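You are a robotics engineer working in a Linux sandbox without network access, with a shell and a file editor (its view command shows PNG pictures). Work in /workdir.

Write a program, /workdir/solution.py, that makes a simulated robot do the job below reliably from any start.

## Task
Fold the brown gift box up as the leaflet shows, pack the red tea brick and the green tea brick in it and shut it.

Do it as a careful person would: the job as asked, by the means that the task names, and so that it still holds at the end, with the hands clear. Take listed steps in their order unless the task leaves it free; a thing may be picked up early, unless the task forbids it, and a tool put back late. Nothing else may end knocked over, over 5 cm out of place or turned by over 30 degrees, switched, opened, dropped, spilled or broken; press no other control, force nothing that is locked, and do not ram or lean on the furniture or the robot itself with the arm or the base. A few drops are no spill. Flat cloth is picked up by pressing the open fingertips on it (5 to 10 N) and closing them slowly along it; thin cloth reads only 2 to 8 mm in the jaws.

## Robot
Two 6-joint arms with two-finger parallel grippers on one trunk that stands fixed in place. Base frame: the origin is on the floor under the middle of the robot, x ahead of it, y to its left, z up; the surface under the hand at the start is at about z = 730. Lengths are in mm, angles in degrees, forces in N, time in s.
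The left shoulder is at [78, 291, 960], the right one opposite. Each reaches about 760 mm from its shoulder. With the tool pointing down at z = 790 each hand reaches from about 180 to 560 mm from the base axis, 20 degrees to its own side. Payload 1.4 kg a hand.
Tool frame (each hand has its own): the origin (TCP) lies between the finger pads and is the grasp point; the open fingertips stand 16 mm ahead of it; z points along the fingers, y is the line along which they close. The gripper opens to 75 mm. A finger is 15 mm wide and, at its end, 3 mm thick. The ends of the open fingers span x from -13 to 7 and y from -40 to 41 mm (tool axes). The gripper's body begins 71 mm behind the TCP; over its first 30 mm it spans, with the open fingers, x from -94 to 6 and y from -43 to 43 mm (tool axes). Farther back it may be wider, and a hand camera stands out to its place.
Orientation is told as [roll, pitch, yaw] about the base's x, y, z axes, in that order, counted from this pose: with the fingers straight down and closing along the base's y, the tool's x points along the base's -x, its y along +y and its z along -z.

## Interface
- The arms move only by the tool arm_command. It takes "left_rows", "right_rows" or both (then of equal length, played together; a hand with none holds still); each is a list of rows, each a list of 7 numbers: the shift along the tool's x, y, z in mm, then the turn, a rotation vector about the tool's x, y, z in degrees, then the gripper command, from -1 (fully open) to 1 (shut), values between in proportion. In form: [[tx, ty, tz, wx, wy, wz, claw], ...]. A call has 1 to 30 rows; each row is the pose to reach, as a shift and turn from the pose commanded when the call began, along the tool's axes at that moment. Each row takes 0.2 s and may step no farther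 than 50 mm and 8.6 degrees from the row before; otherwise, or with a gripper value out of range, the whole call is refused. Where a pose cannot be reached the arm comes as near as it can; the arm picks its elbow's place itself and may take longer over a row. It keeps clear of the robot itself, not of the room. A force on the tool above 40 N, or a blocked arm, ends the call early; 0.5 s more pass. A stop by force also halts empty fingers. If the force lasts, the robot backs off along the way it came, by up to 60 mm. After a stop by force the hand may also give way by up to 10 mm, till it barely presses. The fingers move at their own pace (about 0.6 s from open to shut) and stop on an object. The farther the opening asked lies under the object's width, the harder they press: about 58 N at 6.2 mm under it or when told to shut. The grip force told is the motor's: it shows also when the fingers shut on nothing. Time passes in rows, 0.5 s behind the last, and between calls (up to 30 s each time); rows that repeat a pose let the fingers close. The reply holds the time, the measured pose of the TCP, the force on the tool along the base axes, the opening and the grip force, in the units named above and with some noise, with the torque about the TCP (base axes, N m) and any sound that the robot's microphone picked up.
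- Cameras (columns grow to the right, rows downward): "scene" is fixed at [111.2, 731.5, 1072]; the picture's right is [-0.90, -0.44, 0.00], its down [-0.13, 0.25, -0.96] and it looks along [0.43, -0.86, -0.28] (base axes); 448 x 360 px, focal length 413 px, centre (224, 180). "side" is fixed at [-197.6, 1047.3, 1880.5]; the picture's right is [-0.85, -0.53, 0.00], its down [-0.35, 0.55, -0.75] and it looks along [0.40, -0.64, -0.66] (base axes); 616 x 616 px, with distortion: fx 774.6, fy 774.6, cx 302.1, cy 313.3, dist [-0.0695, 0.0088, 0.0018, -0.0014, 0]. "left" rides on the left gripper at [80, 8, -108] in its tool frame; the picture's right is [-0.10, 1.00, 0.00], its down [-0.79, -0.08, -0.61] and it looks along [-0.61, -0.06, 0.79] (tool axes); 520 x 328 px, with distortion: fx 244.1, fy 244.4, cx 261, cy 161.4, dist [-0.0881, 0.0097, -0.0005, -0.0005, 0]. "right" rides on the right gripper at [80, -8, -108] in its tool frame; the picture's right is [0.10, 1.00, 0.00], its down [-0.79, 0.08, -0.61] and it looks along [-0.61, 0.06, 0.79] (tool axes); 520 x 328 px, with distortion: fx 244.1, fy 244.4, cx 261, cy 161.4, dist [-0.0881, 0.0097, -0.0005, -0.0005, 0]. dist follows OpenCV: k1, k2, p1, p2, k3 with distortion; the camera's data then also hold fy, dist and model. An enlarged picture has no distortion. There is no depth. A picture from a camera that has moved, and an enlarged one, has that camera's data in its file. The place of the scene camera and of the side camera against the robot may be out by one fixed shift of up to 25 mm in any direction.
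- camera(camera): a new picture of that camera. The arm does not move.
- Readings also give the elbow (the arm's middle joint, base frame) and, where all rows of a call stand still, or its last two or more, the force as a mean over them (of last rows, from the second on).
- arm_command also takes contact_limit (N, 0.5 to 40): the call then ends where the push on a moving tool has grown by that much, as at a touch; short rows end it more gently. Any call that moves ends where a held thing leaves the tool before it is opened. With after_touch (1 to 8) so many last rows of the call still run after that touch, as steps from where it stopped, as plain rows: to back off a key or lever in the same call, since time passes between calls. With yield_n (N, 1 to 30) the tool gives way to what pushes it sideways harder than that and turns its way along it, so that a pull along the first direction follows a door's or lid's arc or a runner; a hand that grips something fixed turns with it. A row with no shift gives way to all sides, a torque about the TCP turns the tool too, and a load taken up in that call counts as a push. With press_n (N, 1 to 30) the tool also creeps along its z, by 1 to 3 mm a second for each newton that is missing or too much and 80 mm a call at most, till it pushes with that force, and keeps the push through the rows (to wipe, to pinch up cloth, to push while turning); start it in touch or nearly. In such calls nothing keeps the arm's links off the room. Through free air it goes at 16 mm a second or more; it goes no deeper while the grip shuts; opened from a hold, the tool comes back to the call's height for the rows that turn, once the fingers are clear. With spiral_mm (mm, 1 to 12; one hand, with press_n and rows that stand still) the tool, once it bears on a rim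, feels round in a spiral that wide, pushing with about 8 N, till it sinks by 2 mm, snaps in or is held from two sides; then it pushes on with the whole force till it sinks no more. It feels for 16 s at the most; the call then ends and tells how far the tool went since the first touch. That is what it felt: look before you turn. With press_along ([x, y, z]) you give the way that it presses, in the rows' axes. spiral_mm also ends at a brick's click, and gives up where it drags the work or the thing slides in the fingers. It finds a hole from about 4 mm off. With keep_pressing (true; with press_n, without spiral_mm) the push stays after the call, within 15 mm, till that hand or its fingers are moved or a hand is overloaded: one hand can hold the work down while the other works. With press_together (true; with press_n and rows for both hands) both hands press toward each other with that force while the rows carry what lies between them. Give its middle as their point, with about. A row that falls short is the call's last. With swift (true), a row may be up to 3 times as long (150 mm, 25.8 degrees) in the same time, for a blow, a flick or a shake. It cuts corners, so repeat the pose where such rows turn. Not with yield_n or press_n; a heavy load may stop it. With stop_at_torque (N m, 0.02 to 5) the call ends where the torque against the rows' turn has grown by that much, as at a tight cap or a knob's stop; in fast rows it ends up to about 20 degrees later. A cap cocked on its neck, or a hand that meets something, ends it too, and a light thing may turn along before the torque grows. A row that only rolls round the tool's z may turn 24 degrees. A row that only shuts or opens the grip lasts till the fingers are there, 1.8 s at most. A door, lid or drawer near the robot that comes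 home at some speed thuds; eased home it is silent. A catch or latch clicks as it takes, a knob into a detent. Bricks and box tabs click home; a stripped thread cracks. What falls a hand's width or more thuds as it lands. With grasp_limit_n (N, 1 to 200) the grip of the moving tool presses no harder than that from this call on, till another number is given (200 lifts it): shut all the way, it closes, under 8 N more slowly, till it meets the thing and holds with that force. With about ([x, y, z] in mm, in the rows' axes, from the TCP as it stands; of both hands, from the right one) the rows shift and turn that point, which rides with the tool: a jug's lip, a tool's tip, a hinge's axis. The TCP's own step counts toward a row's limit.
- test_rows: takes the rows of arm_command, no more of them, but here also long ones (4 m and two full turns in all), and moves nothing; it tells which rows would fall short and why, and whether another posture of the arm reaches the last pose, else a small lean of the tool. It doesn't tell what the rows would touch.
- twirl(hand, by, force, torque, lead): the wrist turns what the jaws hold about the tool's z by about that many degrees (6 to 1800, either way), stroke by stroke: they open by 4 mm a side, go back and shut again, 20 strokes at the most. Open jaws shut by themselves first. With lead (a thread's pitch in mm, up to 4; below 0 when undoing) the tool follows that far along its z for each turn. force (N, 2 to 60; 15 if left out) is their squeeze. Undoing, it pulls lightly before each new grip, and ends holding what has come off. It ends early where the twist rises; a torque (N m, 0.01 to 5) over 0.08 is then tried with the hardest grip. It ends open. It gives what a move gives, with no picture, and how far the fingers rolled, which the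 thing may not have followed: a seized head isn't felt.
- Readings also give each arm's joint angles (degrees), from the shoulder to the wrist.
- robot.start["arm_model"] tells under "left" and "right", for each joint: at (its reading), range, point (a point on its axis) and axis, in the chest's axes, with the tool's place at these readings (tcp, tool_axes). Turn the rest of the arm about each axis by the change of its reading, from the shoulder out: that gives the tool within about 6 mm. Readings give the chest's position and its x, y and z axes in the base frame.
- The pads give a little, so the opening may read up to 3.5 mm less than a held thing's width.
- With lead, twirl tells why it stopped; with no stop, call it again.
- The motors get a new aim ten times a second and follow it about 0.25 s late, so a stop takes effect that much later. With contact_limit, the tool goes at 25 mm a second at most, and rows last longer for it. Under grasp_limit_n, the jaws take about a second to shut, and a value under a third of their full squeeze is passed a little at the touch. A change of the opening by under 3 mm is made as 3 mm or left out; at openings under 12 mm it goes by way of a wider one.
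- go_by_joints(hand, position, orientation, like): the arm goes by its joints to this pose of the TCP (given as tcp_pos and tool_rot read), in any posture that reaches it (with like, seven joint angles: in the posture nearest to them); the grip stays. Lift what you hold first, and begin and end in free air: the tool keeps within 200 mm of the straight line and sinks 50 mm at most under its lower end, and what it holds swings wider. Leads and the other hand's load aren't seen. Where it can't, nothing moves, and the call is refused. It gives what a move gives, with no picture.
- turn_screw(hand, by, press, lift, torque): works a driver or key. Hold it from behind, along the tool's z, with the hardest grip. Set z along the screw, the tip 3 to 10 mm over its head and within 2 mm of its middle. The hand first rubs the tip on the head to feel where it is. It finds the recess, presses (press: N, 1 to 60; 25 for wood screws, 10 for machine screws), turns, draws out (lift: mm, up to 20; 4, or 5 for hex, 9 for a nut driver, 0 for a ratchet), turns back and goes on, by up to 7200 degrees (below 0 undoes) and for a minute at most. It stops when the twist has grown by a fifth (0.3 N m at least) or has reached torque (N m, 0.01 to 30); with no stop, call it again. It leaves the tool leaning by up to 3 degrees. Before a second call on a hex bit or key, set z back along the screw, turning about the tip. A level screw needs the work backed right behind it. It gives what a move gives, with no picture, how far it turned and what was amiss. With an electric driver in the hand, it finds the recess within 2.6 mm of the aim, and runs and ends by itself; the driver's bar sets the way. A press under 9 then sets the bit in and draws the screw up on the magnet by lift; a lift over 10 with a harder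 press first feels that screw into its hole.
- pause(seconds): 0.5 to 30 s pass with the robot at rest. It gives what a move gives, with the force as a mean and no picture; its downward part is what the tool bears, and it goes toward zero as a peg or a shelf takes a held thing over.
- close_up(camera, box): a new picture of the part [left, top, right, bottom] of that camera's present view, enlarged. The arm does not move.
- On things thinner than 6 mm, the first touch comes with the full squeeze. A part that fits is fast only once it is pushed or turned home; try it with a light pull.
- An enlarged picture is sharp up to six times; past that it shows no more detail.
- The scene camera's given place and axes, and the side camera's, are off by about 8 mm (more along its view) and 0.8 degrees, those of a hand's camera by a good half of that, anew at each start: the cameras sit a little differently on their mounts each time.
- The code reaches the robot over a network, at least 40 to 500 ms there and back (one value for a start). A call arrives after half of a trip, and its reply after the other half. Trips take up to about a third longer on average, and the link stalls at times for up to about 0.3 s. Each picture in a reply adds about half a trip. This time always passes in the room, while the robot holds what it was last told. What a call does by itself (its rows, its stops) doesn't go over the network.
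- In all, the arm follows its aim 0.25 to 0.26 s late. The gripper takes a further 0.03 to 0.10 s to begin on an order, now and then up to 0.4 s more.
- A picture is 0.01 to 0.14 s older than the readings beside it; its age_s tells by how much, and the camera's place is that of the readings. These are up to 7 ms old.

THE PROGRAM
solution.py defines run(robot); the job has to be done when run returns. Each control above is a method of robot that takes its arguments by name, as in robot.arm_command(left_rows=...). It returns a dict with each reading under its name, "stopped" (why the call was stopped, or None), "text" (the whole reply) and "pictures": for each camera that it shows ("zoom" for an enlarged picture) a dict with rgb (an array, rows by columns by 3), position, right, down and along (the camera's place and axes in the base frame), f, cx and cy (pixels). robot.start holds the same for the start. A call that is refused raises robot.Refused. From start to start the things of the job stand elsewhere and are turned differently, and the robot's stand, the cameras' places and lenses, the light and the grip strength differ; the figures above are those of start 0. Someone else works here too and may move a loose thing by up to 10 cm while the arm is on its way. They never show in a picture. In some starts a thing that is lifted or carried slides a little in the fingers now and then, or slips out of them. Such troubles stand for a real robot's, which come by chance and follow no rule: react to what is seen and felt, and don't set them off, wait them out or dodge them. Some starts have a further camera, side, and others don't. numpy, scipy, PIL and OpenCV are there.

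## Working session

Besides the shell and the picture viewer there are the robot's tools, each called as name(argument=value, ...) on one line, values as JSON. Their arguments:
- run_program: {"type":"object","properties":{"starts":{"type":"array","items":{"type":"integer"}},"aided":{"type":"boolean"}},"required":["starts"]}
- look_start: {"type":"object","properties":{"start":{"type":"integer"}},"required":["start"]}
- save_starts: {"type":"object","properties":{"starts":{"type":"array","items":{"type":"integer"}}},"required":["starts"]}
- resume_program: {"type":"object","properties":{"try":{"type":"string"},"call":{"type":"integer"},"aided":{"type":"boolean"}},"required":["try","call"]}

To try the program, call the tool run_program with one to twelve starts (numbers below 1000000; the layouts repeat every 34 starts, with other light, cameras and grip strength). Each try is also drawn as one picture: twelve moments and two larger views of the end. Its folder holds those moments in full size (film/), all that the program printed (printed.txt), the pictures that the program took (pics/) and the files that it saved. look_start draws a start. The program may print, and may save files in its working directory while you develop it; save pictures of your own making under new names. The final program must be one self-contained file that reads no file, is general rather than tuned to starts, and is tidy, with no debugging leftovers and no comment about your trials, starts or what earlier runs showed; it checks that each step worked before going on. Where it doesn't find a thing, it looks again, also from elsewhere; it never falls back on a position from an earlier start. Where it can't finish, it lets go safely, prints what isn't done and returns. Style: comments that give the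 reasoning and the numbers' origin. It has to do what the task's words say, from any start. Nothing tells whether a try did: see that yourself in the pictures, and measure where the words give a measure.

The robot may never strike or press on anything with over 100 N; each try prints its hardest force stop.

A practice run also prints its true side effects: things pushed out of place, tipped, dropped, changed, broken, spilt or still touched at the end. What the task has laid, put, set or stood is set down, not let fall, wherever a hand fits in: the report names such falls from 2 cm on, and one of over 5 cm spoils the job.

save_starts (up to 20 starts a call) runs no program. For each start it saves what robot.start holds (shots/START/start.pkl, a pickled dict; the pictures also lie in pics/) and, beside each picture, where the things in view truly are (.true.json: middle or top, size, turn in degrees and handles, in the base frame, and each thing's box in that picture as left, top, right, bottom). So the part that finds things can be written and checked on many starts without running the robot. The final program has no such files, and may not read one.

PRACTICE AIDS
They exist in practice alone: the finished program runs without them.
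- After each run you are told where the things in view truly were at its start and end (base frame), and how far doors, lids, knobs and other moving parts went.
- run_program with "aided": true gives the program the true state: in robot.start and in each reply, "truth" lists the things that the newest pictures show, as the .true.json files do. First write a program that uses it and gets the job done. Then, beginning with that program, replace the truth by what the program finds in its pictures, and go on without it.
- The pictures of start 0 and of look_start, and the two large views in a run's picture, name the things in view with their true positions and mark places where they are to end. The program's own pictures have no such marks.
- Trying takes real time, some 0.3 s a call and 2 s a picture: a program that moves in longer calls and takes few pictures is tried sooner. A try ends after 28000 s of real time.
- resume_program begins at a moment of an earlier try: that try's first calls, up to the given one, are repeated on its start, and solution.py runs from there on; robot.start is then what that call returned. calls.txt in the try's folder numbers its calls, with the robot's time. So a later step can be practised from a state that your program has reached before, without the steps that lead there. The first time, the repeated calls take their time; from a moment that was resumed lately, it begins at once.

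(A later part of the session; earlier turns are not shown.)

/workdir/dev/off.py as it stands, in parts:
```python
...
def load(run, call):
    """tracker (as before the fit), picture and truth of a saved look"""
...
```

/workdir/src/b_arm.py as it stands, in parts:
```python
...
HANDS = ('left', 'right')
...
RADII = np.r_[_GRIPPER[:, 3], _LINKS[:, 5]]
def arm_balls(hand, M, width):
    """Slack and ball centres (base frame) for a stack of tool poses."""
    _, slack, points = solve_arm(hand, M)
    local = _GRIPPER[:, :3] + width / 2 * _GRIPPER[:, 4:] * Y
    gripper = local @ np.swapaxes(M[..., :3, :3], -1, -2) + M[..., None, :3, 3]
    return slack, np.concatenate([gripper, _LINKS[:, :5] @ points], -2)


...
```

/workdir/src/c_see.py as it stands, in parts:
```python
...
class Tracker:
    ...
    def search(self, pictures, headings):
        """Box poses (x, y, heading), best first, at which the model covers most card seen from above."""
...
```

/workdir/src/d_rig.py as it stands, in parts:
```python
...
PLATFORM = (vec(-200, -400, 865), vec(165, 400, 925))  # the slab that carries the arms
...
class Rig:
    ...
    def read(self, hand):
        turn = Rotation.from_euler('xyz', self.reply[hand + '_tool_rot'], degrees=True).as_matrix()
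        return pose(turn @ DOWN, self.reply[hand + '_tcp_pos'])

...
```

```bash
cd /workdir; ls runs/047_start0; python3 -c "
import pickle
out=pickle.load(open('runs/047_start0/tests.pkl','rb'))
print(len(out))
for key,v,poses,w,text in out[:40]:
    print(key,round(v,1),text[:260].replace('\n',' | '))
"
```

```text
calls.txt
film
film.png
pics
printed.txt
solution.py
tests.pkl
151
('body', 0, 'RSl10') 31.7 left hand would fall short: row 27, 28 (row 27: the arm would meet the robot's body; short by 6.0 mm and 0.0 degrees; no clear posture reaches the last pose from here; it does with the tool turned by [-6.0, 13.0, -2.0] degrees about the base axes)
('arm', 0, 'LFEl13') 56.7 every row is in reach
('arm', 0, 'RFEl12') 45.8 every row is in reach
('body', 0, 'FWl12') 30.0 right hand would fall short: row 21, 22, 23, 24, 25, 26, 27, 28 (row 21: the arm would meet the robot's body; short by 5.0 mm and 0.0 degrees; no clear posture reaches the last pose from here; it does with the tool turned by [-11.0, 10.0, -1.0] degrees about t
('arm', 0, 'FWl12') 50.2 every row is in reach
('body', 0, 'Tl14') 38.8 every row is in reach
('arm', 0, 'Tl14') 25.0 every row is in reach
('arm', 0, 'RBEl11') 49.7 every row is in reach
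('body', 0, 'RBEl11') 36.7 every row is in reach
('arm', 0, '>[283 -160]30/16') 39.8 every row is in reach
('body', 0, '>[283 -160]30/16') 14.3 every row is in reach
('body', 0, '>[283 -160]30') 14.3 every row is in reach
('arm', 0, 'LBEl6') 13.7 every row is in reach
('body', 0, 'LBEl6') 29.4 left hand would fall short: row 26, 27, 28 (row 26: the arm would meet the robot's body; short by 7.0 mm and 0.0 degrees; no clear posture reaches the last pose from here; it does with the tool turned by [-11.0, 10.0, -2.0] degrees about the base axes)
('arm', 0, 'LLWr10') 13.7 every row is in reach
('body', 0, 'BWl12') 35.8 right hand would fall short: row 20, 21, 22, 23, 24, 25, 26, 27, 28 (row 20: the arm would meet the robot's body; short by 7.0 mm and 0.0 degrees; no clear posture reaches the last pose from here; it does with the tool turned by [8.0, 26.0, 13.0] degrees about
('arm', 0, 'BWl12') 44.1 every row is in reach
('body', 0, 'Ll13') 31.6 every row is in reach
('arm', 0, 'Ll13') 12.5 every row is in reach
('body', 1, 'LSr10') 31.5 every row is in reach
('arm', 1, 'RFEr13') 56.7 every row is in reach
('arm', 1, 'LFEr12') 43.8 every row is in reach
('arm', 1, 'FWr12') 35.1 every row is in reach
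('arm', 1, 'Tr14') 25.0 every row is in reach
('arm', 1, 'LBEr11') 49.8 every row is in reach
('body', 1, 'LBEr11') 36.5 every row is in reach
('arm', 1, '>[563 120]-135/9') 39.8 every row is in reach
('body', 1, '>[563 120]-135/9') 32.7 every row is in reach
('arm', 1, 'RBEl12') 55.5 every row is in reach
('body', 1, 'RLWr10') 39.6 right hand would fall short: row 26, 27, 28 (row 26: the arm would meet the robot's body; short by 6.0 mm and 0.0 degrees; no clear posture reaches the last pose from here; it does with the tool turned by [-9.0, 9.0, -9.0] degrees about the base axes)
('body', 1, 'LLWl10') 34.0 left hand would fall short: row 21, 22, 23, 24, 25, 26, 27, 28 (row 21: the arm would meet the robot's body; short by 4.0 mm and 0.0 degrees; no clear posture reaches the last pose from here; it does with the tool turned by [-2.0, 14.0, -6.0] degrees about the
('arm', 1, 'BWl12') 52.8 every row is in reach
('body', 1, 'Ll5') 11.3 right hand would fall short: row 25, 26, 27, 28 (row 25: the arm would meet the robot's body; short by 5.0 mm and 0.0 degrees; no clear posture reaches the last pose from here; it does with the tool turned by [-5.0, 11.0, 9.0] degrees about the base axes)
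('arm', 1, 'Ll5') 12.2 every row is in reach
('body', 2, 'RSl8') 22.9 left hand would fall short: row 22, 23, 24, 25, 26, 27, 28 (row 22: the arm would meet the robot's body; short by 3.0 mm and 0.0 degrees; no clear posture reaches the last pose from here; it does with the tool turned by [-4.0, 27.0, -12.0] degrees about the ba
('arm', 2, 'LFEl10') 33.1 every row is in reach
('arm', 2, 'FWl10') 55.8 every row is in reach
('arm', 2, 'Tl12') 44.4 every row is in reach
('arm', 2, 'RBEl12') 48.9 every row is in reach
('arm', 2, 'LBEr12') 42.9 every row is in reach
```

```bash
cd /workdir; cat src/d_rig.py src/e_plan.py src/h_job.py
```

```text
# ---------------------------------------------------------------- moving and looking
PLATFORM = (vec(-200, -400, 865), vec(165, 400, 925))  # the slab that carries the arms
REST = {hand: tool_at((290, 430 * SIGN[hand], 880), rot(Z, 15 * SIGN[hand]) @ DOWN) for hand in HANDS}
OPEN = 75.0
PATIENCE = 3000  # s; about twice what the job takes


class Stuck(Exception):
    """The job cannot go on."""


    """A piece of work has gone wrong: the hands back off, look, and plan it anew."""


def rows_between(here, goal, step, turn):
    """Poses from here to goal, at most `step` mm and `turn` degrees apart."""
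    count = max(np.linalg.norm(goal[:3, 3] - here[:3, 3]) / step,
                np.degrees(np.linalg.norm(rotvec(here[:3, :3].T @ goal[:3, :3]))) / turn, 1)
    return [between(here, goal, t) for t in np.linspace(0, 1, int(np.ceil(count)) + 1)[1:]]


def room_gap(balls, far):
    """Least gap of each posture to the robot's platform and to the leaflet, which leans back from x = far."""
    platform = np.linalg.norm(np.maximum(np.maximum(PLATFORM[0] - balls, balls - PLATFORM[1]), 0), axis=-1)
    leaflet = (far - balls[..., 0]) * cos(20) + (balls[..., 2] - TABLE) * sin(20)
    return (np.minimum(platform, leaflet) - RADII).min(-1)


class Rig:
    """The robot, moved by true poses: the tracker's error estimates are taken out of each command."""

    def __init__(self, robot):
        self.robot, self.reply, self.world = robot, robot.start, Tracker()
        self.command = {hand: self.read(hand) for hand in HANDS}
        self.opening = {hand: self.width(hand) for hand in HANDS}
        self.wanted, self.looked_from = dict(self.command), dict(self.command)
        self.mount = dict.fromkeys(HANDS)
        self.lower = {hand: 2.5 for hand in HANDS}  # how much sooner the fingertips touch down than pictures tell
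        self.tint, self.near, self.far, self.clicks, self.done = {}, 200.0, 620.0, 0, set()
        self.deadline = robot.start['time'] + PATIENCE

    def read(self, hand):
        turn = Rotation.from_euler('xyz', self.reply[hand + '_tool_rot'], degrees=True).as_matrix()
        return pose(turn @ DOWN, self.reply[hand + '_tcp_pos'])

    def true(self, hand, M=None):
        M = self.read(hand) if M is None else M
        R, d = self.world.error(hand)
        return pose(R @ M[:3, :3], M[:3, 3] + d - self.lower[hand] * Z)

    def told(self, hand, M):
        R, d = self.world.error(hand)
        return pose(R.T @ M[:3, :3], M[:3, 3] - d + self.lower[hand] * Z)

    def aim(self, hand):
        return self.true(hand, self.command[hand])

    def width(self, hand):
        return self.reply[hand + '_gripper_width']

    def force(self, hand):
        return vec(*self.reply.get(hand + '_mean force', self.reply[hand + '_ft_force']))

    def balls(self, hand):
        return arm_balls(hand, self.true(hand), self.width(hand))[1]

    def play(self, hand, path, loose=False, beside=None, **options):
        """Plays a list of (pose to command, opening).

        With `loose` the hand holds nothing, so it goes on where the robot thinks that it has lost something.
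        `beside` is a true pose to which the other hand moves meanwhile.
        """
        other, ramp, stops = OTHER[hand], 5, 0
        if beside is not None:
            self.wanted[other], ramp = self.told(other, beside), min(len(path), 30)
        while path:
            part = {hand: path[:30]}
            if self.wanted[other] is not self.command[other]:  # also after a stop, which takes its press away
                part[other] = [(between(self.command[other], self.wanted[other], min(1, (i + 1) / ramp)),
                                self.opening[other]) for i in range(max(ramp, len(part[hand])))]
                part[hand] += part[hand][-1:] * (ramp - len(part[hand]))
            rows = {arm + '_rows': [self._row(arm, *step) for step in steps] for arm, steps in part.items()}
            try:
                self.note(self.robot.arm_command(**rows, **options))
            except self.robot.Refused as refusal:
                raise Again(str(refusal))
            why = re.search(r'(?:stopped in|as the arm can:) row (\d+).*', self.reply['text'])
            if not (why or self.reply['stopped']):
                self.command[hand], self.opening[hand] = part[hand][-1]
                self.command[other], self.wanted[hand] = self.wanted[other], self.command[hand]
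                path = path[30:]
                continue
            done, stops = min(int(why[1]) if why else 1, len(path)), stops + 1
            why = why[0] if why else str(self.reply['stopped'])
            self.command = {arm: self.read(arm) for arm in HANDS}
            self.wanted[hand], self.opening[hand] = self.command[hand], path[done - 1][1]
            short = re.search(r'short by ([\d.]+) mm and ([\d.]+) deg', why)
            if stops > 6 or not (short and max(map(float, short.groups())) < 6 or loose and 'left the tool' in why):
                self.wanted = dict(self.command)
                raise Again(why)
            if short and done == len(path):
                return
            goal, opening = path[min(done, len(path) - 1)]
            path = [(M, opening) for M in rows_between(self.command[hand], goal, 12, 6)] + path[done + 1:]

    def _row(self, hand, M, opening):
        M = inv(self.command[hand]) @ M
        claw = float(np.clip(1 - 2 * opening / OPEN, -1, 1))
        return [*M[:3, 3].tolist(), *np.degrees(rotvec(M[:3, :3])).tolist(), claw]

    def note(self, reply):
        self.reply = reply
        self.clicks += sum(line.count('click') for line in reply['text'].split('\n') if line.startswith('heard'))

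    def wait(self, seconds):
        self.note(self.robot.pause(seconds=seconds))

    def go(self, hand, *way, step=25, turn=6, hold=1, **options):
        """Straight moves through true poses, each alone or paired with a jaw opening; step and turn per row."""
        here, opening, path = self.command[hand], self.opening[hand], []
        for goal in way:
            goal, opening = goal if isinstance(goal, tuple) else (goal, opening)
            goal = self.told(hand, goal)
            path += [(M, opening) for M in rows_between(here, goal, step, turn)]
            here = goal
        self.play(hand, path + path[-1:] * hold, **options)

    def grip(self, hand, opening, limit=200, rows=4):
        self.go(hand, (self.aim(hand), opening), hold=rows, grasp_limit_n=limit)

    def has_card(self, hand):
        """The pads give, so one layer of card reads about 2 mm; more, and it lies at a slant."""
        return 1.0 < self.width(hand) < 4.5

    def settle(self, hand, M, offset=(0, 0, 0), push=(0, 0, 0)):
        """Friction leaves the arm short of its aim. Makes that up and returns the offset that it took."""
        offset = vec(*offset)
        for _ in range(2):
            short = M[:3, 3] - self.true(hand)[:3, 3]
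            if np.linalg.norm(short) < 0.8:
                break
            offset = np.clip(offset + 0.8 * short, -12, 12)
            self.go(hand, shifted(loaded(hand, M, push), offset), step=4)
        return offset

    def _route(self, hand, goal, clear):
        """A way by the joints, with the shoulder lifting the arm over what stands on the table."""
        start, end = solve_arm(hand, self.command[hand])[0], solve_arm(hand, goal)[0]
        t = np.linspace(0, 1, 61)
        onward, arch = np.clip((t - 0.1) / 0.8, 0, 1), np.clip(np.minimum(t, 1 - t) / 0.2, 0, 1)
        other, card, best = self.balls(OTHER[hand]), cKDTree(self.world.rim()[0]), None
        for lift in range(0, 36, 5):
            joints = start + np.outer(onward, end - start) - np.outer(arch, vec(0, lift, 0, 0, 0, 0))
            poses = np.array([forward(hand, q)[0] for q in joints])
            balls = arm_balls(hand, poses, OPEN)[1]
            height = (balls[..., 2] - RADII).min(-1) - TABLE
            floor = np.minimum(clear, np.interp(t, (0, 0.2, 0.8, 1), (height[0] - 2, clear, clear, height[-1] - 2)))
            gaps = np.min([room_gap(balls, self.far), gap_between(balls, other), (card.query(balls)[0] - RADII).min(-1)], 0)
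            margin = min((height - floor).min(), (gaps - min(15, gaps[0] - 2, gaps[-1] - 2)).min())
            if best is None or margin > best[0]:
                best = margin, poses
            if margin >= 0:
                break
        return best

    def travel(self, hand, M, opening=None, clear=60):
        """Takes the hand through free air to M, `clear` mm above the table on the way."""
        opening = self.opening[hand] if opening is None else opening
        goal = self.told(hand, M)
        margin, poses = self._route(hand, goal, clear)
        log('  route', hand, round(margin)) if margin < 0 else 0
        path, last = [], self.command[hand]
        for this, ahead in zip(poses, poses[1:]):
            turn = np.degrees(np.linalg.norm(rotvec(last[:3, :3].T @ ahead[:3, :3])))
            if turn > 8.3 or np.linalg.norm(ahead[:3, 3] - last[:3, 3]) > 40:
                path.append(this)
                last = this
        way = [(self.true(hand, this), opening) for this in path] + [(M, opening)]
        self.go(hand, *way, step=45, turn=8.4, hold=2)

    def rest(self, hand):
        if np.linalg.norm(self.command[hand][:3, 3] - REST[hand][:3, 3]) > 40:
            self.travel(hand, REST[hand], OPEN)

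    def back_off(self, hand):
        """Lets go and draws the hand back along its fingers, where nothing can be in their way."""
        here = self.true(hand)
        if here[2, 3] < TABLE + 150:
            opening = min(self.width(hand) + 14, OPEN) if self.width(hand) > 1 else 0
            with suppress(Again):
                self.go(hand, (here, opening), hold=3, loose=True, grasp_limit_n=200)
            with suppress(Again):
                self.go(hand, shifted(here, 10 * Z - 55 * here[:3, 2]), step=10, loose=True)

    def picture(self, viewer):
        picture = Picture(self.robot.camera(camera=viewer)['pictures'][viewer], viewer)
        if viewer in HANDS:
            tool, before = self.read(viewer), self.looked_from[viewer]
            picture.place, picture.pivot = picture.place @ self.mount[viewer], tool[:3, 3]
            picture.hide_fingers(tool, self.width(viewer))
            # The hand's error changes with its posture, by some mm and a degree or two at most.
            mm = np.linalg.norm(tool[:3, 3] - before[:3, 3])
            deg = np.degrees(np.linalg.norm(rotvec(before[:3, :3].T @ tool[:3, :3])))
            self.world.loosen(Tracker.VIEWER[viewer], min(0.5 + mm / 80 + deg / 25, 4), min(0.2 + deg / 60, 1.5))
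            self.looked_from[viewer] = tool
        for hand in HANDS:
            if hand != viewer:
                picture.hide_balls(self.world.camera(picture), self.balls(hand))
        if viewer not in self.tint:
            self.tint[viewer] = picture.table_tint()
        picture.sort_colours(self.tint[viewer])
        self.last_picture = picture
        return picture

    def calibrate(self, hand):
        """Finds how the hand's camera sits on its mount, from the fingertips that it sees. Returns a score."""
        picture = Picture(self.robot.close_up(camera=hand, box=[150, 70, 370, 209])['pictures']['zoom'], hand)
        tool, score = fit_fingertips(picture, self.read(hand), self.width(hand))
        return inv(picture.place) @ self.read(hand) @ inv(tool), score

    def look(self, viewer, shapes=()):
        """Brings the tracker up to date from one picture; `shapes` are other crease angles that the box may have."""
        picture, was = self.picture(viewer), self.world.box()
        met = self.world.follow(picture, shapes)
        moved = inv(was) @ self.world.box()
        if met <= Tracker.LOST or np.linalg.norm(moved[:2, 3]) > 25 or abs(heading(moved)) > 12:
            raise Again('the box is not where it was')
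        self.world.check_ears(picture)
        return met


# ---------------------------------------------------------------- choosing how to stand
GOOD, ENOUGH = 7, 4  # margins for choosing a new place for the box, and for leaving it where it lies


class Stance:
    """One way to do a piece of work: its settings, and the tool poses (box frame) that it passes."""

    def __init__(self, poses, width, cost=0.0, **settings):
        self.poses, self.width, self.cost = np.array(poses), width, cost
        self.__dict__.update(settings)


def margins(hand, stance, boxes, far):
    """For each box pose, how far the stance keeps from joint limits (degrees) and from the room (mm)."""
    slack, balls = arm_balls(hand, boxes[:, None] @ stance.poses, stance.width)
    return np.minimum(np.minimum(slack, room_gap(balls, far) / 2).min(1), 15) - stance.cost, balls


def choose(work, box, far):
    """The best (margin, hand, stance, stance of the holding hand) for the box where it lies."""
    def ranked(stances, hand):
        found = [(*margins(hand, stance, box[None], far), stance) for stance in stances]
        return sorted(((m[0], hand, stance, balls[0]) for m, balls, stance in found), key=lambda f: -f[0])

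    if not work.stances:  # it does not depend on where the box lies
        return 15, work.hands[0], None, None
    workers = sorted(sum((ranked(work.stances, hand) for hand in work.hands), []), key=lambda f: -f[0])
    if not work.holds:
        return (*workers[0][:3], None)
    holders, best = {hand: ranked(work.holds, hand) for hand in HANDS}, (-999, *workers[0][1:3], work.holds[0])
    for margin, hand, stance, balls in workers:
        for held, _, hold, hold_balls in holders[OTHER[hand]]:
            if min(margin, held) <= max(best[0], -5):
                break
            both = min(margin, held, work.gap(balls, hold_balls) / 2 - stance.cost - hold.cost)
            if both > best[0]:
                best = both, hand, stance, hold
    return best


def stations(rig):
    """Box poses on a grid at which the box, as folded now, keeps within the room that the blank had."""
    boxes = np.array([planar(x, y, turn, TABLE) for x in np.arange(rig.near + 50, 580, 20)
                      for y in range(-200, 201, 40) for turn in range(0, 360, 15)])
    P = box_corners(rig.world.angles()) @ np.swapaxes(boxes[:, :3, :3], 1, 2) + boxes[:, None, :3, 3]
    return boxes[(P[..., 0].max(1) < rig.far - 12) & (P[..., 0].min(1) > rig.near - 70) & (abs(P[..., 1]).max(1) < 345)]


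def on_table(work, boxes, near):
    return ((work.needs_table @ np.swapaxes(boxes[..., :3, :3], -1, -2))[..., 0].min(-1) + boxes[..., 0, 3]) > near - 18


def promise(work, boxes, rig):
    """Like choose's margin for many box poses at once, but without the gap between the two arms."""
    def best(hand, stances, among):
        found = np.full(len(boxes), -99.0)
        for stance in stances:
            slack = solve_arm(hand, boxes[among, None] @ stance.poses)[1].min(1)
            better = np.flatnonzero(among)[np.minimum(slack, 15) - stance.cost > np.maximum(found[among], 0)]
            found[better] = np.maximum(found[better], margins(hand, stance, boxes[better], rig.far)[0])
        return found

    each = {hand: best(hand, work.stances, on_table(work, boxes, rig.near)) for hand in work.hands}
    if work.holds:
        each = {hand: np.minimum(found, best(OTHER[hand], work.holds[::2], found > 0)) for hand, found in each.items()}
    return np.max(list(each.values()), 0)


def best_station(rig, steps):
    """The place for the box at which the arms can do most of the next steps, each a list of works."""
    boxes, here = stations(rig), rig.world.box()
    turn = abs(wrap(np.degrees(np.arctan2(boxes[:, 1, 0], boxes[:, 0, 0])) - heading(here)))
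    score = -turn / 60 - np.linalg.norm(boxes[:, :2, 3] - here[:2, 3], axis=1) / 200
    going = np.ones(len(boxes), bool)
    for index, step in enumerate(steps):
        found = np.full((len(step), len(boxes)), -99.0)
        found[:, going] = [promise(work, boxes[going], rig) for work in step]
        if index == 0:
            score += np.minimum(found.max(0), GOOD + 4) * 4
        score += np.where(found > GOOD, np.minimum(found, GOOD + 5), 0).sum(0)
        going &= (found > GOOD).all(0)
    best = None
    for index in np.argsort(-score)[:25]:
        margin = max(choose(work, boxes[index], rig.far)[0] for work in steps[0] if on_table(work, boxes[index], rig.near)
                     or len(steps[0]) == 1 or work is steps[0][0])
        if best is None or margin > best[0]:
            best = margin, boxes[index]
        if margin > GOOD:
            break
    return best[1]


def way_to(rig, goal):
    """Box poses from where it lies to goal, turning about its middle and keeping off the leaflet."""
    here, corners = rig.world.box(), box_corners(rig.world.angles())
    middle = pose(p=(corners.min(0) + corners.max(0)) / 2 * (1, 1, 0))
    way = [between(here @ middle, goal @ middle, t) @ inv(middle) for t in np.linspace(0, 1, 21)]
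    limit = max(rig.far - 12, carry(here, corners)[:, 0].max())
    return np.array([shifted(box, -X * max(0, carry(box, corners)[:, 0].max() - limit)) for box in way])


# ---------------------------------------------------------------- the job
LOOKOUTS = (290, 190, 980), (290, 330, 960), (360, 140, 980)


def overlook(rig, headings, shapes=()):
    """Finds the box from high above, with all three cameras. Returns their pictures."""
    for x, y, z in LOOKOUTS:
        for hand in HANDS:
            rig.travel(hand, tool_at((x, y * SIGN[hand], z), rot(Z, -15 * SIGN[hand]) @ DOWN), OPEN)
        for hand in HANDS:
            if rig.mount[hand] is None:
                rig.mount[hand], score = rig.calibrate(hand)
                log('cal', hand, '%.2f' % score, f1(rig.mount[hand][:3, 3]))
        pictures = [rig.picture(viewer) for viewer in ('scene', *HANDS)]
        met = rig.world.find(pictures, headings)
        if shapes:
            met = np.mean([rig.world.follow(picture, shapes) for picture in pictures])
        st('overlook', f'{met:.2f}', f1(rig.world.x[:3]), *[f'{ab(n)}={a:.0f}' for n, a in rig.world.angles().items() if abs(a) > 2])
        if met > 0.5:
            for picture in pictures[1:]:
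                rig.world.check_ears(picture)
            return pictures
    raise Stuck('the box is not in sight')


def survey(rig):
    """Finds the blank and the bricks. The blank lies on the table and clear of the leaflet, which tells the room."""
    rig.world.x[:2] = 420, 0
    pictures = overlook(rig, range(0, 360, 8))
    corners = carry(rig.world.box(), box_corners({}))
    rig.near, rig.far = corners[:, 0].min(), corners[:, 0].max() + 10
    rig.bricks = {colour: see_brick(rig, pictures, colour) for colour in BRICK_HAND}
    st('found', round(rig.near), round(rig.far))


def move_box(rig, handle, goal):
    for _ in range(3):
        whole = way_to(rig, goal)
        hand, stance, way = handle.plan(whole, rig.far)
        log('move', hand, len(way), f0(goal[:2, 3]), round(heading(goal)))
        if len(way) < 2:
            return
        rig.rest(OTHER[hand])
        handle.start(rig, hand, stance, None)
        handle.do(way)
        if len(way) == len(whole):
            return


def still_to_do(rig, steps):
    """The steps with their unfinished works. An ear that has been knocked back is folded again."""
    for side, (end, wall) in itertools.product(HANDS, (('front', 'tabs'), ('back', 'back wall'))):
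        if wall not in rig.done and rig.world.angle(f'{side} {end} ear') < Ear.IN:
            rig.done.discard(f'{side} {end} ear')
    return [left for left in ([work for work in step if work.name not in rig.done] for step in steps) if left]


def work_through(rig, all_steps):
    """Does the steps in their order; within a step, whichever work the arms reach best comes first."""
    failures, failed, moves = Counter(), None, 0
    while rig.reply['time'] < rig.deadline:
        work = failed
        try:
            if failed:
                for hand in failed.hand, OTHER[failed.hand]:
                    rig.back_off(hand)
                overlook(rig, heading(rig.world.box()) + np.arange(-64, 65, 8), failed.shapes)
                failed = None
                mark('recovered')
            steps, box = still_to_do(rig, all_steps), rig.world.box()
            if not steps:
                return
            (margin, hand, stance, hold), work = max(
                ((choose(work, box, rig.far), work) for work in steps[0]),
                key=lambda found: found[0][0] - 99 * (not on_table(found[1], box, rig.near)))
            sides = [side for side in HANDS if side + ' side' in rig.done]
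            if sides and moves < 3 and (margin < ENOUGH or not on_table(work, box, rig.near)):
                work, moves = Handle(sides), moves + 1
                move_box(rig, work, best_station(rig, steps))
                mark('moved')
                continue
            log('WORK', work.name, hand, round(margin))
            if margin < -5:
                raise Stuck(f'the {work.name} is out of reach')
            work.start(rig, hand, stance, hold)
            for arm in HANDS:
                rig.rest(arm)
            work.do()
            rig.done.add(work.name)
            moves = 0
            mark(work.name)
        except Again as trouble:
            st('AGAIN', work.name, str(trouble)[:90])
            failed, moves = work, 0
            failures[work.name] += 1
            if failures[work.name] > 4:
                raise Stuck(f'{work.name}: {trouble}')
            for stance in (work.stance, work.hold):  # another way to stand may do better
                if stance:
                    stance.cost += 1.5
    raise Stuck('the job has taken far too long')


def job():
    """The leaflet's steps, with the bricks set aside first and packed before the lid is shut."""
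    return [[Park(colour) for colour in BRICK_HAND], [side_work(side) for side in HANDS],
            [Ear(side, 'front') for side in HANDS], [FrontEdge()], [FrontUp()], [FrontRoll()],
            [Ear(side, 'back') for side in HANDS], [wing_work(side) for side in HANDS] + [flap_work()],
            [BackUp()], [Pack(colour) for colour in BRICK_HAND], [Shut()]]


def run(robot):
    rig, steps = Rig(robot), job()
    try:
        survey(rig)
        work_through(rig, steps)
    except (Stuck, Again) as trouble:
        log('STUCK', trouble)
        for hand in HANDS:
            rig.back_off(hand)
        print(f'Stopped: {trouble}. Not done:', ', '.join(work.name for step in still_to_do(rig, steps) for work in step))
    for hand in HANDS:
        with suppress(Again):
            rig.rest(hand)
    st('END')
```

```bash
cd /workdir; cat > /tmp/an.py <<'E'
import pickle,re,sys
sys.path.insert(0,'dev')
import glob
exec(''.join(open(f).read() for f in sorted(glob.glob('src/[a-e]_*.py'))))
out=pickle.load(open('runs/047_start0/tests.pkl','rb'))
from collections import Counter
print(Counter((k[0], re.sub(r'.*?\(row \d+: ([^;]*);.*',r'\1',t.replace('\n',' '))[:60]) for k,v,p,w,t in out))
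for key,v,poses,w,text in out:
    m=re.search(r'(\w+) hand would fall short: row (\d+).*?\(row \d+: ([^;]*); short by ([\d.]+)',text)
    if key[0]=='body':
        if m:
            h=m[1]; r=int(m[2])-1
            B=arm_balls(h,poses[h][r],w[h])[1]
            g=np.linalg.norm(np.clip(B,*PLATFORM)-B,axis=1)-RADII; i=g.argmin()
            print(key,h,r+1,m[3][-12:],m[4],'gap',round(g[i]+float(m[4])),'ball',i,np.round(B[i]))
        else:
            gs=[(np.linalg.norm(np.clip(B,*PLATFORM)-B,axis=1)-RADII,B) for B in [arm_balls(h,poses[h][-1],w[h])[1] for h in HANDS]]
            g,B=min(gs,key=lambda a:a[0].min()); i=g.argmin()
            print(key,'free at',round(g[i]),i,np.round(B[i]))
E
python3 /tmp/an.py | cut -c1-130 | head -90
```

```text
Counter({('arm', 'every row is in reach'): 86, ('body', "the arm would meet the robot's body"): 34, ('body', 'every row is in reac
('body', 0, 'RSl10') left 27 robot's body 6.0 gap -19 ball 19 [159.  37. 865.]
('body', 0, 'FWl12') right 21 robot's body 5.0 gap -2 ball 19 [183.  53. 862.]
('body', 0, 'Tl14') free at -25 19 [155.  64. 905.]
('body', 0, 'RBEl11') free at -25 19 [155.  14. 888.]
('body', 0, '>[283 -160]30/16') free at -25 19 [155.   2. 907.]
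('body', 0, '>[283 -160]30') free at -25 19 [ 155. -179.  917.]
('body', 0, 'LBEl6') left 26 robot's body 7.0 gap -18 ball 19 [163. -60. 872.]
('body', 0, 'BWl12') right 20 robot's body 7.0 gap 4 ball 23 [ 200. -146.  932.]
('body', 0, 'Ll13') free at -25 19 [ 155. -250.  925.]
('body', 1, 'LSr10') free at -25 19 [155. -37. 872.]
('body', 1, 'LBEr11') free at -25 19 [155. -14. 889.]
('body', 1, '>[563 120]-135/9') free at -25 19 [155. -74. 923.]
('body', 1, 'RLWr10') right 26 robot's body 6.0 gap -19 ball 19 [163.  35. 865.]
('body', 1, 'LLWl10') left 21 robot's body 4.0 gap -3 ball 19 [183. 256. 863.]
('body', 1, 'Ll5') right 25 robot's body 5.0 gap -17 ball 24 [ 182. -131.  936.]
('body', 2, 'RSl8') left 22 robot's body 3.0 gap -6 ball 24 [195. 338. 937.]
('body', 2, 'LLWl9') left 26 robot's body 5.0 gap -17 ball 24 [183.  85. 933.]
('body', 2, '>[334 -80]-60') free at -25 19 [155.  -9. 889.]
('body', 2, 'RLWr9') right 21 robot's body 4.0 gap -3 ball 19 [ 183. -256.  863.]
('body', 5, '>[265 -200]15/11') free at -25 19 [155. -70. 907.]
('body', 7, 'RSl6') left 24 robot's body 4.0 gap -15 ball 19 [171. -34. 864.]
('body', 7, 'FWl12') right 21 robot's body 5.0 gap -2 ball 19 [183.  53. 862.]
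('body', 7, '>[488 -40]105/7') free at -25 19 [155.  70. 924.]
('body', 7, 'LLWl9') left 27 robot's body 4.0 gap -21 ball 24 [180.  78. 932.]
('body', 7, '>[308 120]-45/12') free at -25 19 [155.  78. 924.]
('body', 7, '>[308 120]-45') free at -25 19 [155.  89. 889.]
('body', 7, 'RLWl10') left 26 robot's body 6.0 gap -19 ball 19 [163. -47. 865.]
('body', 7, 'GTBr11') free at -23 7 [162. 135. 899.]
('body', 7, '>[368 120]-60') free at -16 4 [146. 123. 924.]
('body', 7, 'Lr12') free at -25 19 [155. 258. 925.]
('body', 3, 'LBEr12') right 26 robot's body 6.0 gap -19 ball 19 [163.  81. 872.]
('body', 3, 'RLWr9') right 26 robot's body 5.0 gap -17 ball 24 [183. -85. 933.]
('body', 3, '>[335 80]60') free at -25 19 [155.   9. 889.]
('body', 3, 'LLWl10') left 21 robot's body 4.0 gap -3 ball 19 [183. 256. 863.]
('body', 4, 'RSl10') left 27 robot's body 6.0 gap -19 ball 19 [159.  37. 865.]
('body', 4, 'FWl12') right 21 robot's body 5.0 gap -2 ball 19 [183.  53. 862.]
('body', 4, 'Tl14') free at -25 19 [155.  64. 905.]
('body', 4, 'RBEl11') free at -25 19 [155.  14. 888.]
('body', 4, '>[562 -120]135/9') free at -25 19 [155.  74. 923.]
('body', 4, 'LLWl10') left 26 robot's body 6.0 gap -19 ball 19 [163. -35. 865.]
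('body', 4, 'RLWr10') right 21 robot's body 4.0 gap -3 ball 19 [ 183. -256.  863.]
('body', 4, 'Lr5') left 25 robot's body 6.0 gap -16 ball 24 [182. 131. 936.]
('body', 6, 'RLWr8') right 27 robot's body 3.0 gap -22 ball 24 [180. -78. 932.]
('body', 6, '>[349 -200]60/11') free at -25 19 [ 155. -107.  915.]
('body', 6, 'LLWr12') free at -25 19 [155. -44. 872.]
('body', 6, 'BWl10') right 21 robot's body 3.0 gap -4 ball 19 [ 183. -213.  865.]
('body', 6, 'GTBr13') free at -25 19 [ 155. -210.  908.]
('body', 6, '>[369 -80]60') free at -25 19 [ 155. -228.  924.]
('body', 6, 'RTBl15') left 23 robot's body 6.0 gap -9 ball 12 [166. -52. 865.]
('body', 6, 'Ll12') free at -25 19 [ 155. -218.  925.]
('body', 8, 'LSl12') left 23 robot's body 3.0 gap -12 ball 19 [175. 200. 872.]
('body', 8, '>[405 40]75') right 24 robot's body 4.0 gap -15 ball 19 [171.  29. 865.]
('body', 8, 'RLWr7') right 27 robot's body 4.0 gap -22 ball 24 [180. -78. 932.]
('body', 8, '>[305 80]45') free at -25 19 [155.  25. 907.]
('body', 8, 'LLWl12') left 22 robot's body 5.0 gap -6 ball 19 [179. 262. 872.]
('body', 8, 'RTBl10') free at -25 19 [155.  26. 881.]
('body', 8, '>[325 80]75') free at -25 19 [157.  28. 919.]
('body', 8, 'Ll13') right 24 robot's body 7.0 gap -12 ball 19 [171. -76. 873.]
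('body', 9, 'LSr4') right 25 robot's body 3.0 gap -20 ball 19 [167.  58. 865.]
('body', 9, 'LBEr12') right 26 robot's body 6.0 gap -19 ball 19 [163.  41. 872.]
('body', 9, 'RLWr8') right 26 robot's body 5.0 gap -17 ball 24 [184. -85. 933.]
('body', 9, '>[338 80]60') free at -25 19 [155.   9. 889.]
('body', 9, 'LLWl11') left 21 robot's body 4.0 gap -3 ball 19 [183. 256. 863.]
```

```bash
cd /workdir; sed -n 1,400p src/f_work.py
```

```text
# ---------------------------------------------------------------- the pieces of work
class Crease:
    """Tool poses about a crease. Its frame has y inward and z up; a positive roll leans the hand inward."""

    def __init__(self, frame, flip, lean):
        self.frame, self.flip, self.lean = frame, flip, lean

    def tool(self, y, z, roll, inner=0.0):
        """The pose (box frame) with the point `inner` mm inward of the fingertips' middle at (y, z)."""
        axes = rot(X, -roll) @ rot(Y, self.lean) @ rot(Z, 90 - 90 * self.flip) @ DOWN
        return self.frame @ tool_at((0, y, z), axes, self.flip * inner)

    def where(self, tool, inner=0.0):
        """(y, z) of that point for a tool pose in the box frame."""
        return carry(inv(self.frame) @ tool, (0, self.flip * inner, TIP))[1:]


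def on_panel(angle, reach, off=0.0):
    """(y, z) of a point `reach` out from the crease and `off` to the inside of the panel's middle plane."""
    return vec(-reach * cos(angle) + off * sin(angle), CARD / 2 + reach * sin(angle) + off * cos(angle))


def clear_of_walls(M, front):
    """Whether the shut fingers at M (box frame) keep off the sides, and off the front wall if that stands."""
    P = carry(M, np.concatenate([np.linspace(tip, root, 30) for tip, root in (
        ((6.5, y, TIP), (6.5, 5 * y, -40)) for y in (3, -3))] + [np.linspace((-6, 0, TIP), (-80, 0, -60), 40)]))
    P = P[P[:, 2] < 50]
    return not ((abs(P[:, 1]) > 72) & (abs(P[:, 0]) < 125)).any() and not (front and (P[:, 0] < -50).any())


def holding_stances(point, away, front=False):
    """Ways to stand shut fingertips on the base at `point`, upright or leaning toward `away` (degrees)."""
    tilts = [(0, 0)] + [(lean, away + turn) for lean in (15, 28) for turn in (-50, 0, 50)]
    poses = [(lean, tool_at((*point, CARD), rot(rot(Z, way) @ Y, lean) @ rot(Z, yaw) @ DOWN))
             for lean, way in tilts for yaw in range(0, 360, 45)]
    return [Stance([M, shifted(M, 50 * Z)], 0, lean / 10) for lean, M in poses if clear_of_walls(M, front)]


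class Work:
    """A piece of work for one hand. If it has `holds`, the other hand presses the base down meanwhile."""
    hands, holds, hand, stance, hold = HANDS, (), HANDS[0], None, None
    shapes = ()  # the crease angles that it may leave, done or not
    needs_table = np.zeros((1, 3))  # box points that must lie over the table

    @staticmethod
    def gap(balls, hold_balls):
        return gap_between(balls, hold_balls).min()

    def start(self, rig, hand, stance, hold):
        self.rig, self.world, self.hand, self.stance, self.hold = rig, rig.world, hand, stance, hold

    def placed(self, M, push=(0, 0, 0)):
        """A box-frame pose in the base frame, commanded past it so far that the tips push so (box frame, N)."""
        box = self.world.box()
        return loaded(self.hand, box @ M, box[:3, :3] @ push)

    def tool(self):
        return inv(self.world.box()) @ self.rig.true(self.hand)

    def go(self, *way, **options):
        return self.rig.go(self.hand, *way, **options)

    def touch(self, tool):
        """Lowers the hand in steps to where the box-frame pose `tool` should touch. Returns how much higher it does."""
        self.go(self.placed(shifted(tool, 8 * Z)), step=10)
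        offset, free = self.rig.settle(self.hand, self.placed(shifted(tool, 8 * Z))) * (1, 1, 0), self.rig.force(self.hand)[2]
        for height in (4, 1.5, -1, -4, -7):
            self.go(shifted(self.placed(tool), offset + height * Z), step=3)
            if self.rig.force(self.hand)[2] > max(free, 0) + 3:
                break
        log('touch', height, f1(offset), f1(self.tool()[:3, 3] - tool[:3, 3]), f0(self.rig.force(self.hand)))
        return self.tool()[2, 3] - tool[2, 3]

    def hold_down(self, press):
        rig, hand = self.rig, OTHER[self.hand]
        down, above = self.hold.poses[:2]
        rig.travel(hand, self.world.box() @ above, 0)
        rig.look(hand)
        down = self.world.box() @ down
        rig.go(hand, shifted(down, 8 * Z), step=12, hold=0)
        rig.go(hand, loaded(hand, down, -0.7 * press * Z), step=3, hold=2)
        for _ in range(3):
            missing = press - rig.force(hand)[2]
            if missing < 4:
                break
            rig.go(hand, shifted(rig.aim(hand), -min(missing / 2.5, 5) * Z), step=3, hold=2)
        st('hold')

    def grip_card(self, force):
        self.rig.grip(self.hand, 0, force)
        st('gripped')
        if not self.rig.has_card(self.hand):
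            raise Again('the jaws have missed the card')

    def let_up(self):
        hand = OTHER[self.hand]
        self.rig.go(hand, self.world.box() @ self.hold.poses[1], step=12)


class Panel(Work):
    """Stands up a panel that lies flat on the table, with one hand: pinch, bite, and squeeze past upright."""
    BITE, BITE_WIDTH = 55, 22
    inside, roll = 6, 37  # of the pinch

    def __init__(self, name, frames, length, overfold=0, enough=0, swing=124):
        self.name, self.length, self.overfold, self.enough, self.swing = name, length, overfold, enough, swing
        self.shapes = [{name: angle} for angle in range(0, 105, 6)]
        self.needs_table = np.array([carry(frame, (0, -length - 15, 0)) for frame in frames])
        creases = [Crease(frame, flip, lean) for frame in frames for flip in (1, -1) for lean in (0, -8, 8, -15, 15)]
        self.stances = [Stance(self.passes(c), 45, abs(c.lean) / 3, crease=c) for c in creases]

    def passes(self, crease):
        return [crease.tool(5, 0, self.roll, 22), crease.tool(-self.length, 5, self.BITE - 90),
                crease.tool(-self.length - 10, 45, self.BITE - 90), crease.tool(14, 22, 34), crease.tool(0, 70, 0)]

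    def approach(self, step):
        """Goes to where the step begins, and looks."""
        rig, crease, length = self.rig, self.stance.crease, self.length
        if step == self.pinch:
            width = self.inside + length + 6
            rig.travel(self.hand, self.placed(crease.tool(self.inside, 45, -2, width / 2)), width, clear=40)
        elif step == self.bite:
            rig.travel(self.hand, self.lower_pad((-length - 12, 30), self.BITE_WIDTH), self.BITE_WIDTH, clear=25)
        else:
            rig.travel(self.hand, self.placed(crease.tool(length + 10, length + 14, 3, OPEN / 2)), OPEN, clear=45)
        rig.look(self.hand, self.shapes)

    def land(self, inside, roll, width):
        """Sets the inner fingertip down `inside` the crease. Returns the height that it reads there."""
        return CARD + self.touch(self.stance.crease.tool(inside, CARD, roll, width / 2)) - 0.5

    def pinch(self):
        """Clamps the panel between its crease and its cut edge and rolls the hand about the crease.

        Both fingertips must bear at first: the inner on the card, the outer on the table, 2.8 mm lower.
        Returns whether the panel stayed between them.
        """
        rig, crease, length, inside, press, level = self.rig, self.stance.crease, self.length, self.inside, 27, -2
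        span = inside + length

        def at(roll, width, force, above=0, y=inside):
            return self.placed(crease.tool(y, floor + above, roll, width / 2), -force * Z)

        floor = self.land(inside + 2, level, span + 6)
        self.go(at(level, span + 6, 0.6 * press, y=inside + 2), (at(level, span, press), span), step=2.5)
        # As the panel rises, the inner fingertip slides up to the crease and the jaws follow.
        rolls = np.linspace(self.roll / 8, self.roll, 8)
        rolled = [at(roll, np.interp(roll, (10, 25), (span - 2, min(span - 2, length - 4.7 * (inside > 4)))), press) for roll in rolls]
        clamped = at(level, span, press)
        held = False
        with suppress(Again):  # a panel that pops out of the jaws ends the call
            self.go((clamped, 0), clamped, clamped, *rolled[:5], turn=2.4, hold=0, grasp_limit_n=12.5)
            st('rolled', f1(crease.where(self.tool(), rig.width(self.hand) / 2)))
            if rig.width(self.hand) > length - 9:
                self.go(*rolled[5:], turn=1.6, hold=8)
                held = rig.width(self.hand) > length - 9
                st('pinch top', f1(crease.where(self.tool(), rig.width(self.hand) / 2)))
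        if held:
            self.go((at(self.roll, span + 6, press / 2), span + 6), hold=2, loose=True, grasp_limit_n=200)
        else:
            self.go(shifted(rig.true(self.hand), 14 * Z), loose=True)
        self.go((at(10, span + 12, 0, 6 if held else 20), span + 12), at(0, span + 12, 0, 35), loose=True, grasp_limit_n=200)
        self.world.expect(self.name, 17 if held else 4, 4)
        self.world.loosen(Tracker.BOX, 2, 0.5)
        st('pinched', held)
        return held

    def lower_pad(self, point, width, roll=BITE - 90):
        return self.placed(self.stance.crease.tool(*point, roll, -width / 2))

    def feel_table(self, width):
        """Touches the table outside the raised edge with the lower finger. Returns the height that it reads."""
        # The finger's back touches 1.5 mm under its pad's end.
        return vec(0, self.touch(self.stance.crease.tool(-self.length - 12, 1.5, self.BITE - 90, -width / 2)))

    def bite(self):
        """Slips the lower pad under the raised edge, shuts, and swings the panel up about its crease."""
        rig, crease, length, width, to = self.rig, self.stance.crease, self.length, self.BITE_WIDTH, self.swing
        along, across = on_panel(self.BITE, 1) - on_panel(self.BITE, 0), on_panel(self.BITE, 0, 1) - on_panel(0, 0)
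        edge, lift = on_panel(self.world.angle(self.name), length), self.feel_table(width)
        depth = min(16, (edge[1] - 4.4) / along[1])
        before, under = edge + 5 * along - width / 2 * across + lift, edge - 1.2 * across - depth * along + lift
        before[1] = max(before[1], under[1] + 1)
        self.go(self.lower_pad(before + (-2, 5), width), self.lower_pad(before, width), step=5)
        offset = rig.settle(self.hand, self.lower_pad(before, width))
        self.go(shifted(self.lower_pad(under + (1.5, 0), width), offset), step=3, hold=2)
        st('under', f1(under), f1(crease.where(self.tool(), -width / 2)), f1(offset))
        rig.grip(self.hand, 0, 45, rows=3)
        st('bit')

        def swung(angle):
            return self.placed(crease.tool(*(on_panel(angle, length - depth) + lift), angle - 90))

        if rig.width(self.hand) < 1:
            self.go((self.lower_pad(before + (-2, 5), width), width), step=5, grasp_limit_n=200)
            self.world.expect(self.name, self.world.angle(self.name) - 6, 5)
            return
        self.world.loosen(Tracker.BOX, 5, 2)
        self.go(swung(self.BITE), *map(swung, np.linspace(self.BITE, to, 10)), step=4, turn=4, hold=12)
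        st('swung')
        flat = 1.2 < rig.width(self.hand) < 2.4  # wider, the pads had only the edge between them, at a slant
        self.world.expect(self.name, (0.54 if flat else 0.42) * to, 8)
        self.go(*map(swung, np.linspace(to, 75, 5)), (swung(75), 30), swung(75), swung(75),
                self.placed(crease.tool(*on_panel(75, length + 25), -15)), loose=True, grasp_limit_n=200)
        st('bitten')

    def squeeze(self):
        """With the inner fingertip standing on the card, the outer one folds the panel far past upright."""
        rig, crease, length, overfold, press = self.rig, self.stance.crease, self.length, self.overfold, 27
        first = self.world.angle(self.name)
        inside = min(OPEN - 10 - length * cos(min(first, 90)), length + 20)  # the outer finger clears the edge by 10
        self.go(self.placed(crease.tool(inside, length + 8, 3, OPEN / 2)), hold=0)
        floor = self.land(inside, 3, OPEN)

        def at(angle, force=press):
            y, z = on_panel(angle, length - 9, -2) - (inside, 4)  # a leaning finger stands on its back corner
            roll = min(np.degrees(np.arctan2(z, -y)), np.interp(angle, (75, 120), (3, 28)))
            width = (inside * sin(angle) + 2.6 * cos(angle) + 2) / sin(angle - roll)
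            push = crease.frame[:3, :3] @ vec(0, force / 9, -force)  # the inward part spares the inner tip's friction
            return self.placed(crease.tool(inside, floor, roll, width / 2), push), width

        self.go(self.placed(crease.tool(inside, floor, 3, OPEN / 2), -0.85 * press * Z), step=3)
        self.go(*map(at, np.linspace(70, overfold, 16)), step=3, turn=2.5, hold=2)
        st('over', f'in{inside:.0f} w{at(overfold)[1]:.0f}', f1(crease.where(self.tool(), rig.width(self.hand) / 2) - (0, floor)))
        rig.wait(10)
        st('held')
        self.world.expect(self.name, 0.57 * overfold, 6)
        for ear in (name for name in HINGES if PANELS[name][0] == self.name):
            self.world.expect(ear, -11, 3)  # a side folded so far wedges its ears backward
        self.go(*[at(angle, 12) for angle in (130, 115, 100, 85)], (at(70, 3)[0], OPEN), step=5, turn=5, hold=0, loose=True)
        self.go(self.placed(crease.tool(inside, length + 20, 3, OPEN / 2)), step=15, hold=0, loose=True)
        self.world.loosen(Tracker.BOX, 3, 1)
        st('squeezed')

    def next_step(self, enough, doubt=0):
        angle = self.world.angle(self.name)
        if angle > enough:
            return None
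        return self.pinch if self.length * sin(min(angle, 90)) < 6 else self.bite if angle < 56 + doubt else self.squeeze

    def do(self):
        """The angle shows best from where the next step begins, so each step is chosen again from there."""
        enough = self.enough
        for _ in range(12):
            step = self.next_step(enough)
            self.approach(step)
            if step in (self.next_step(enough, doubt) for doubt in (-4, 4)):
                if step is None:
                    return
                step()
                enough -= 2 * (step == self.squeeze)  # each further squeeze gains less than a picture errs
        raise Again(f'the {self.name} does not stay up')


def side_work(side):
    s = SIGN[side]
    return Panel(side + ' side', [planar(x, 81.5 * s, 90 + 90 * s) for x in (0, -40, 40)], 39.4, 151, 84)


def wing_work(side):
    s = SIGN[side]
    return Panel(side + ' lid wing', [planar(178, 77 * s, 90 + 90 * s)], 31.3, 165, 88)


def flap_work():
    """The flap is folded no farther than it must be: its spring against the front wall holds the lid shut."""
    return Panel('lid flap', [planar(228.3, 0, 90)], 30.7, enough=46, swing=104)


class Ear(Work):
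    """Grips an ear by its faces and twists it round its crease. A push would only bend the side inward."""
    IN = 62  # from this angle on, the rising wall pushes the ear farther in rather than jamming on it

    def __init__(self, side, end):
        s, e = SIGN[side], 1 if end == 'back' else -1
        self.FAR = 148 if end == 'back' else 140
        self.name, self.side = f'{side} {end} ear', side + ' side'
        self.corner, self.out, self.inward = vec(63.2 * e, 81.5 * s, 0), e * X, -s * Y
        self.holds = holding_stances((190, -40 * s), -25 * s) + holding_stances((0, -33 * s), -90 * s, end == 'back')
        passes = (0, 60), (0, 17), (50, 17), (100, 17), (self.FAR, 17), (90, 60)
        self.stances = [Stance([self.at(angle, fin, lean, z) for angle, z in passes], 20, abs(lean) / 4 + (fin < 0),
                               grasp=(fin, lean)) for fin, lean in ((1, 0), (1, -10), (1, 10), (-1, -5), (-1, -14))]

    def at(self, angle, fin, lean, z):
        """The tool pose on the ear at `angle`; fin is 1 if the fingers' fin points away from the crease."""
        way = cos(angle) * self.out + sin(angle) * self.inward
        axes = np.c_[-fin * way, np.cross(Z, fin * way), -Z] @ rot(Y, lean)
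        return tool_at(self.corner + (30 if fin > 0 else 39) * way + z * Z, axes)

    def do(self):
        rig, world = self.rig, self.world

        def at(angle, z=17):
            return self.placed(self.at(angle, *self.stance.grasp, z))

        self.hold_down(26)
        first = max(world.angle(self.name), 0) / 2
        rig.travel(self.hand, at(first, 60), 54)
        rig.look(self.hand)
        self.go(at(first), step=12)
        self.grip_card(50)
        self.go(*map(at, np.linspace(first, self.FAR, 22)), turn=8, hold=3)
        st('ear far', f1(self.tool()[:3, 3] - (inv(world.box()) @ at(self.FAR))[:3, 3]))
        rig.wait(5)
        if not rig.has_card(self.hand):
            raise Again('the ear has slipped out')
        world.expect(self.name, 80, 4)
        world.loosen(Tracker.BOX, 3, 1.5)
        self.go(*map(at, np.linspace(self.FAR, 80, 9)), (at(80), 24), at(80), at(80), at(80, 60),
                step=15, turn=8.2, loose=True, grasp_limit_n=200)
        rig.look(self.hand)
        self.let_up()
        st('ear done')
        if world.angle(self.name) < self.IN:
            raise Again('the ear has sprung back')


FRONT = planar(-66.6, 0, -90)


def front_shapes(*angles):
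    return [dict(zip(('front wall', 'wall top', 'inner wall'), shape)) for shape in itertools.product(*angles)]


class FrontEdge(Panel):
    """Pinches the inner wall's edge off the table, so that a finger gets under it."""
    inside, roll = 2, 36  # the inner fingertip stands on the narrow wall top

    def __init__(self):
        super().__init__('inner wall', [planar(-112.3, 0, -90)], 37.4)
        for stance in self.stances:  # the finger's fin must pass between the ears
            stance.crease.frame = stance.crease.frame @ planar(-15 * stance.crease.flip, 0, 0)

    def passes(self, crease):
        return [crease.tool(5, 0, self.roll, 22), crease.tool(5, 0, 0, 22), crease.tool(0, 70, 0)]

    def do(self):
        for _ in range(4):
            self.approach(self.pinch)
            if self.pinch():
                return
        raise Again('the inner wall does not come off the table')


class FrontUp(Panel):
    """Ploughs under the raised edge, lifts the front wall, and creases the fold at its top.

    Rolled over uncreased, that fold gives too late: the inner wall ends too high for its slots.
    """

    def __init__(self):
        super().__init__('front wall', [FRONT], 83.1)
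        for stance in self.stances:
            stance.crease.frame = stance.crease.frame @ planar(-12 * stance.crease.flip, 0, 0)
        self.holds = holding_stances((35, 25), 0) + holding_stances((35, -25), 0)
        self.shapes = front_shapes((0, 14, 30, 45), (0, 25, 54), (0, 14))

    def passes(self, crease):
        return [crease.tool(y, z, self.BITE - 90, -18) for y, z in ((-95, 3), (-95, 30), (-35, 55))] + [
            crease.tool(-39, 3, 20), crease.tool(-32, 80, 0)]

    def do(self):
        rig, world, crease, width = self.rig, self.world, self.stance.crease, 22
        self.hold_down(22)
        rig.travel(self.hand, self.lower_pad((-105, 30), 36), 36, clear=25)
        rig.look(self.hand, self.shapes)
        y, z = carry(inv(FRONT) @ panel_frames(world.angles())['inner wall'], (-149.7, 0, 0))[1:]
        if z < 2.5:
            rig.done.discard('inner wall')
            raise Again('the inner wall lies flat')
        first = max(np.degrees(np.arctan2(z - 14, -y)), 0.5)  # where the lower finger passes under the edge
        lift = self.feel_table(36)

        def under(angle, reach, width=36, force=0):
            tool = crease.tool(*(on_panel(angle, reach, -1.4) + lift + (0, 1.4)), self.BITE - 90, -width / 2)
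            return self.placed(tool, force * X), width

        def upon(angle, roll, force):
            push = crease.frame[:3, :3] @ vec(0, -sin(angle) / 2, -cos(angle)) * force
            return self.placed(crease.tool(*(on_panel(angle, 26, 1.4) + lift), roll, width / 2), push), width

        def clamped(roll, force=12):
            return self.placed(crease.tool(-38, CARD + lift[1], roll), -force * Z)

        self.go(under(0.5, 92), under(first, 92), under(first, 74), under(first + 8, 68), step=4, hold=0)
        st('ploughed')
        self.go(*[under(angle, 64, force=angle / 16) for angle in np.linspace(min(first + 16, 72), 72, 6)], step=8, hold=5)
        st('raised')
        self.go(under(55, 60, 28), under(50, 26, width), step=7, hold=0)
        st('deep')
        self.go(upon(35, -20, 3), upon(17, -8, 10), upon(0, 0, 18), step=4, turn=3, hold=2)
        st('bent', f1(crease.where(self.tool(), rig.width(self.hand) / 2) - lift))
        self.go((clamped(0), 0), hold=4, grasp_limit_n=45)
        st('clamped', f1(crease.where(self.tool()) - lift))
        self.go(clamped(20), turn=4, hold=15)
        st('creased', f1(crease.where(self.tool()) - lift))
        for name, angle in front_shapes([14], [54], [14])[0].items():
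            world.expect(name, angle, 6)
```

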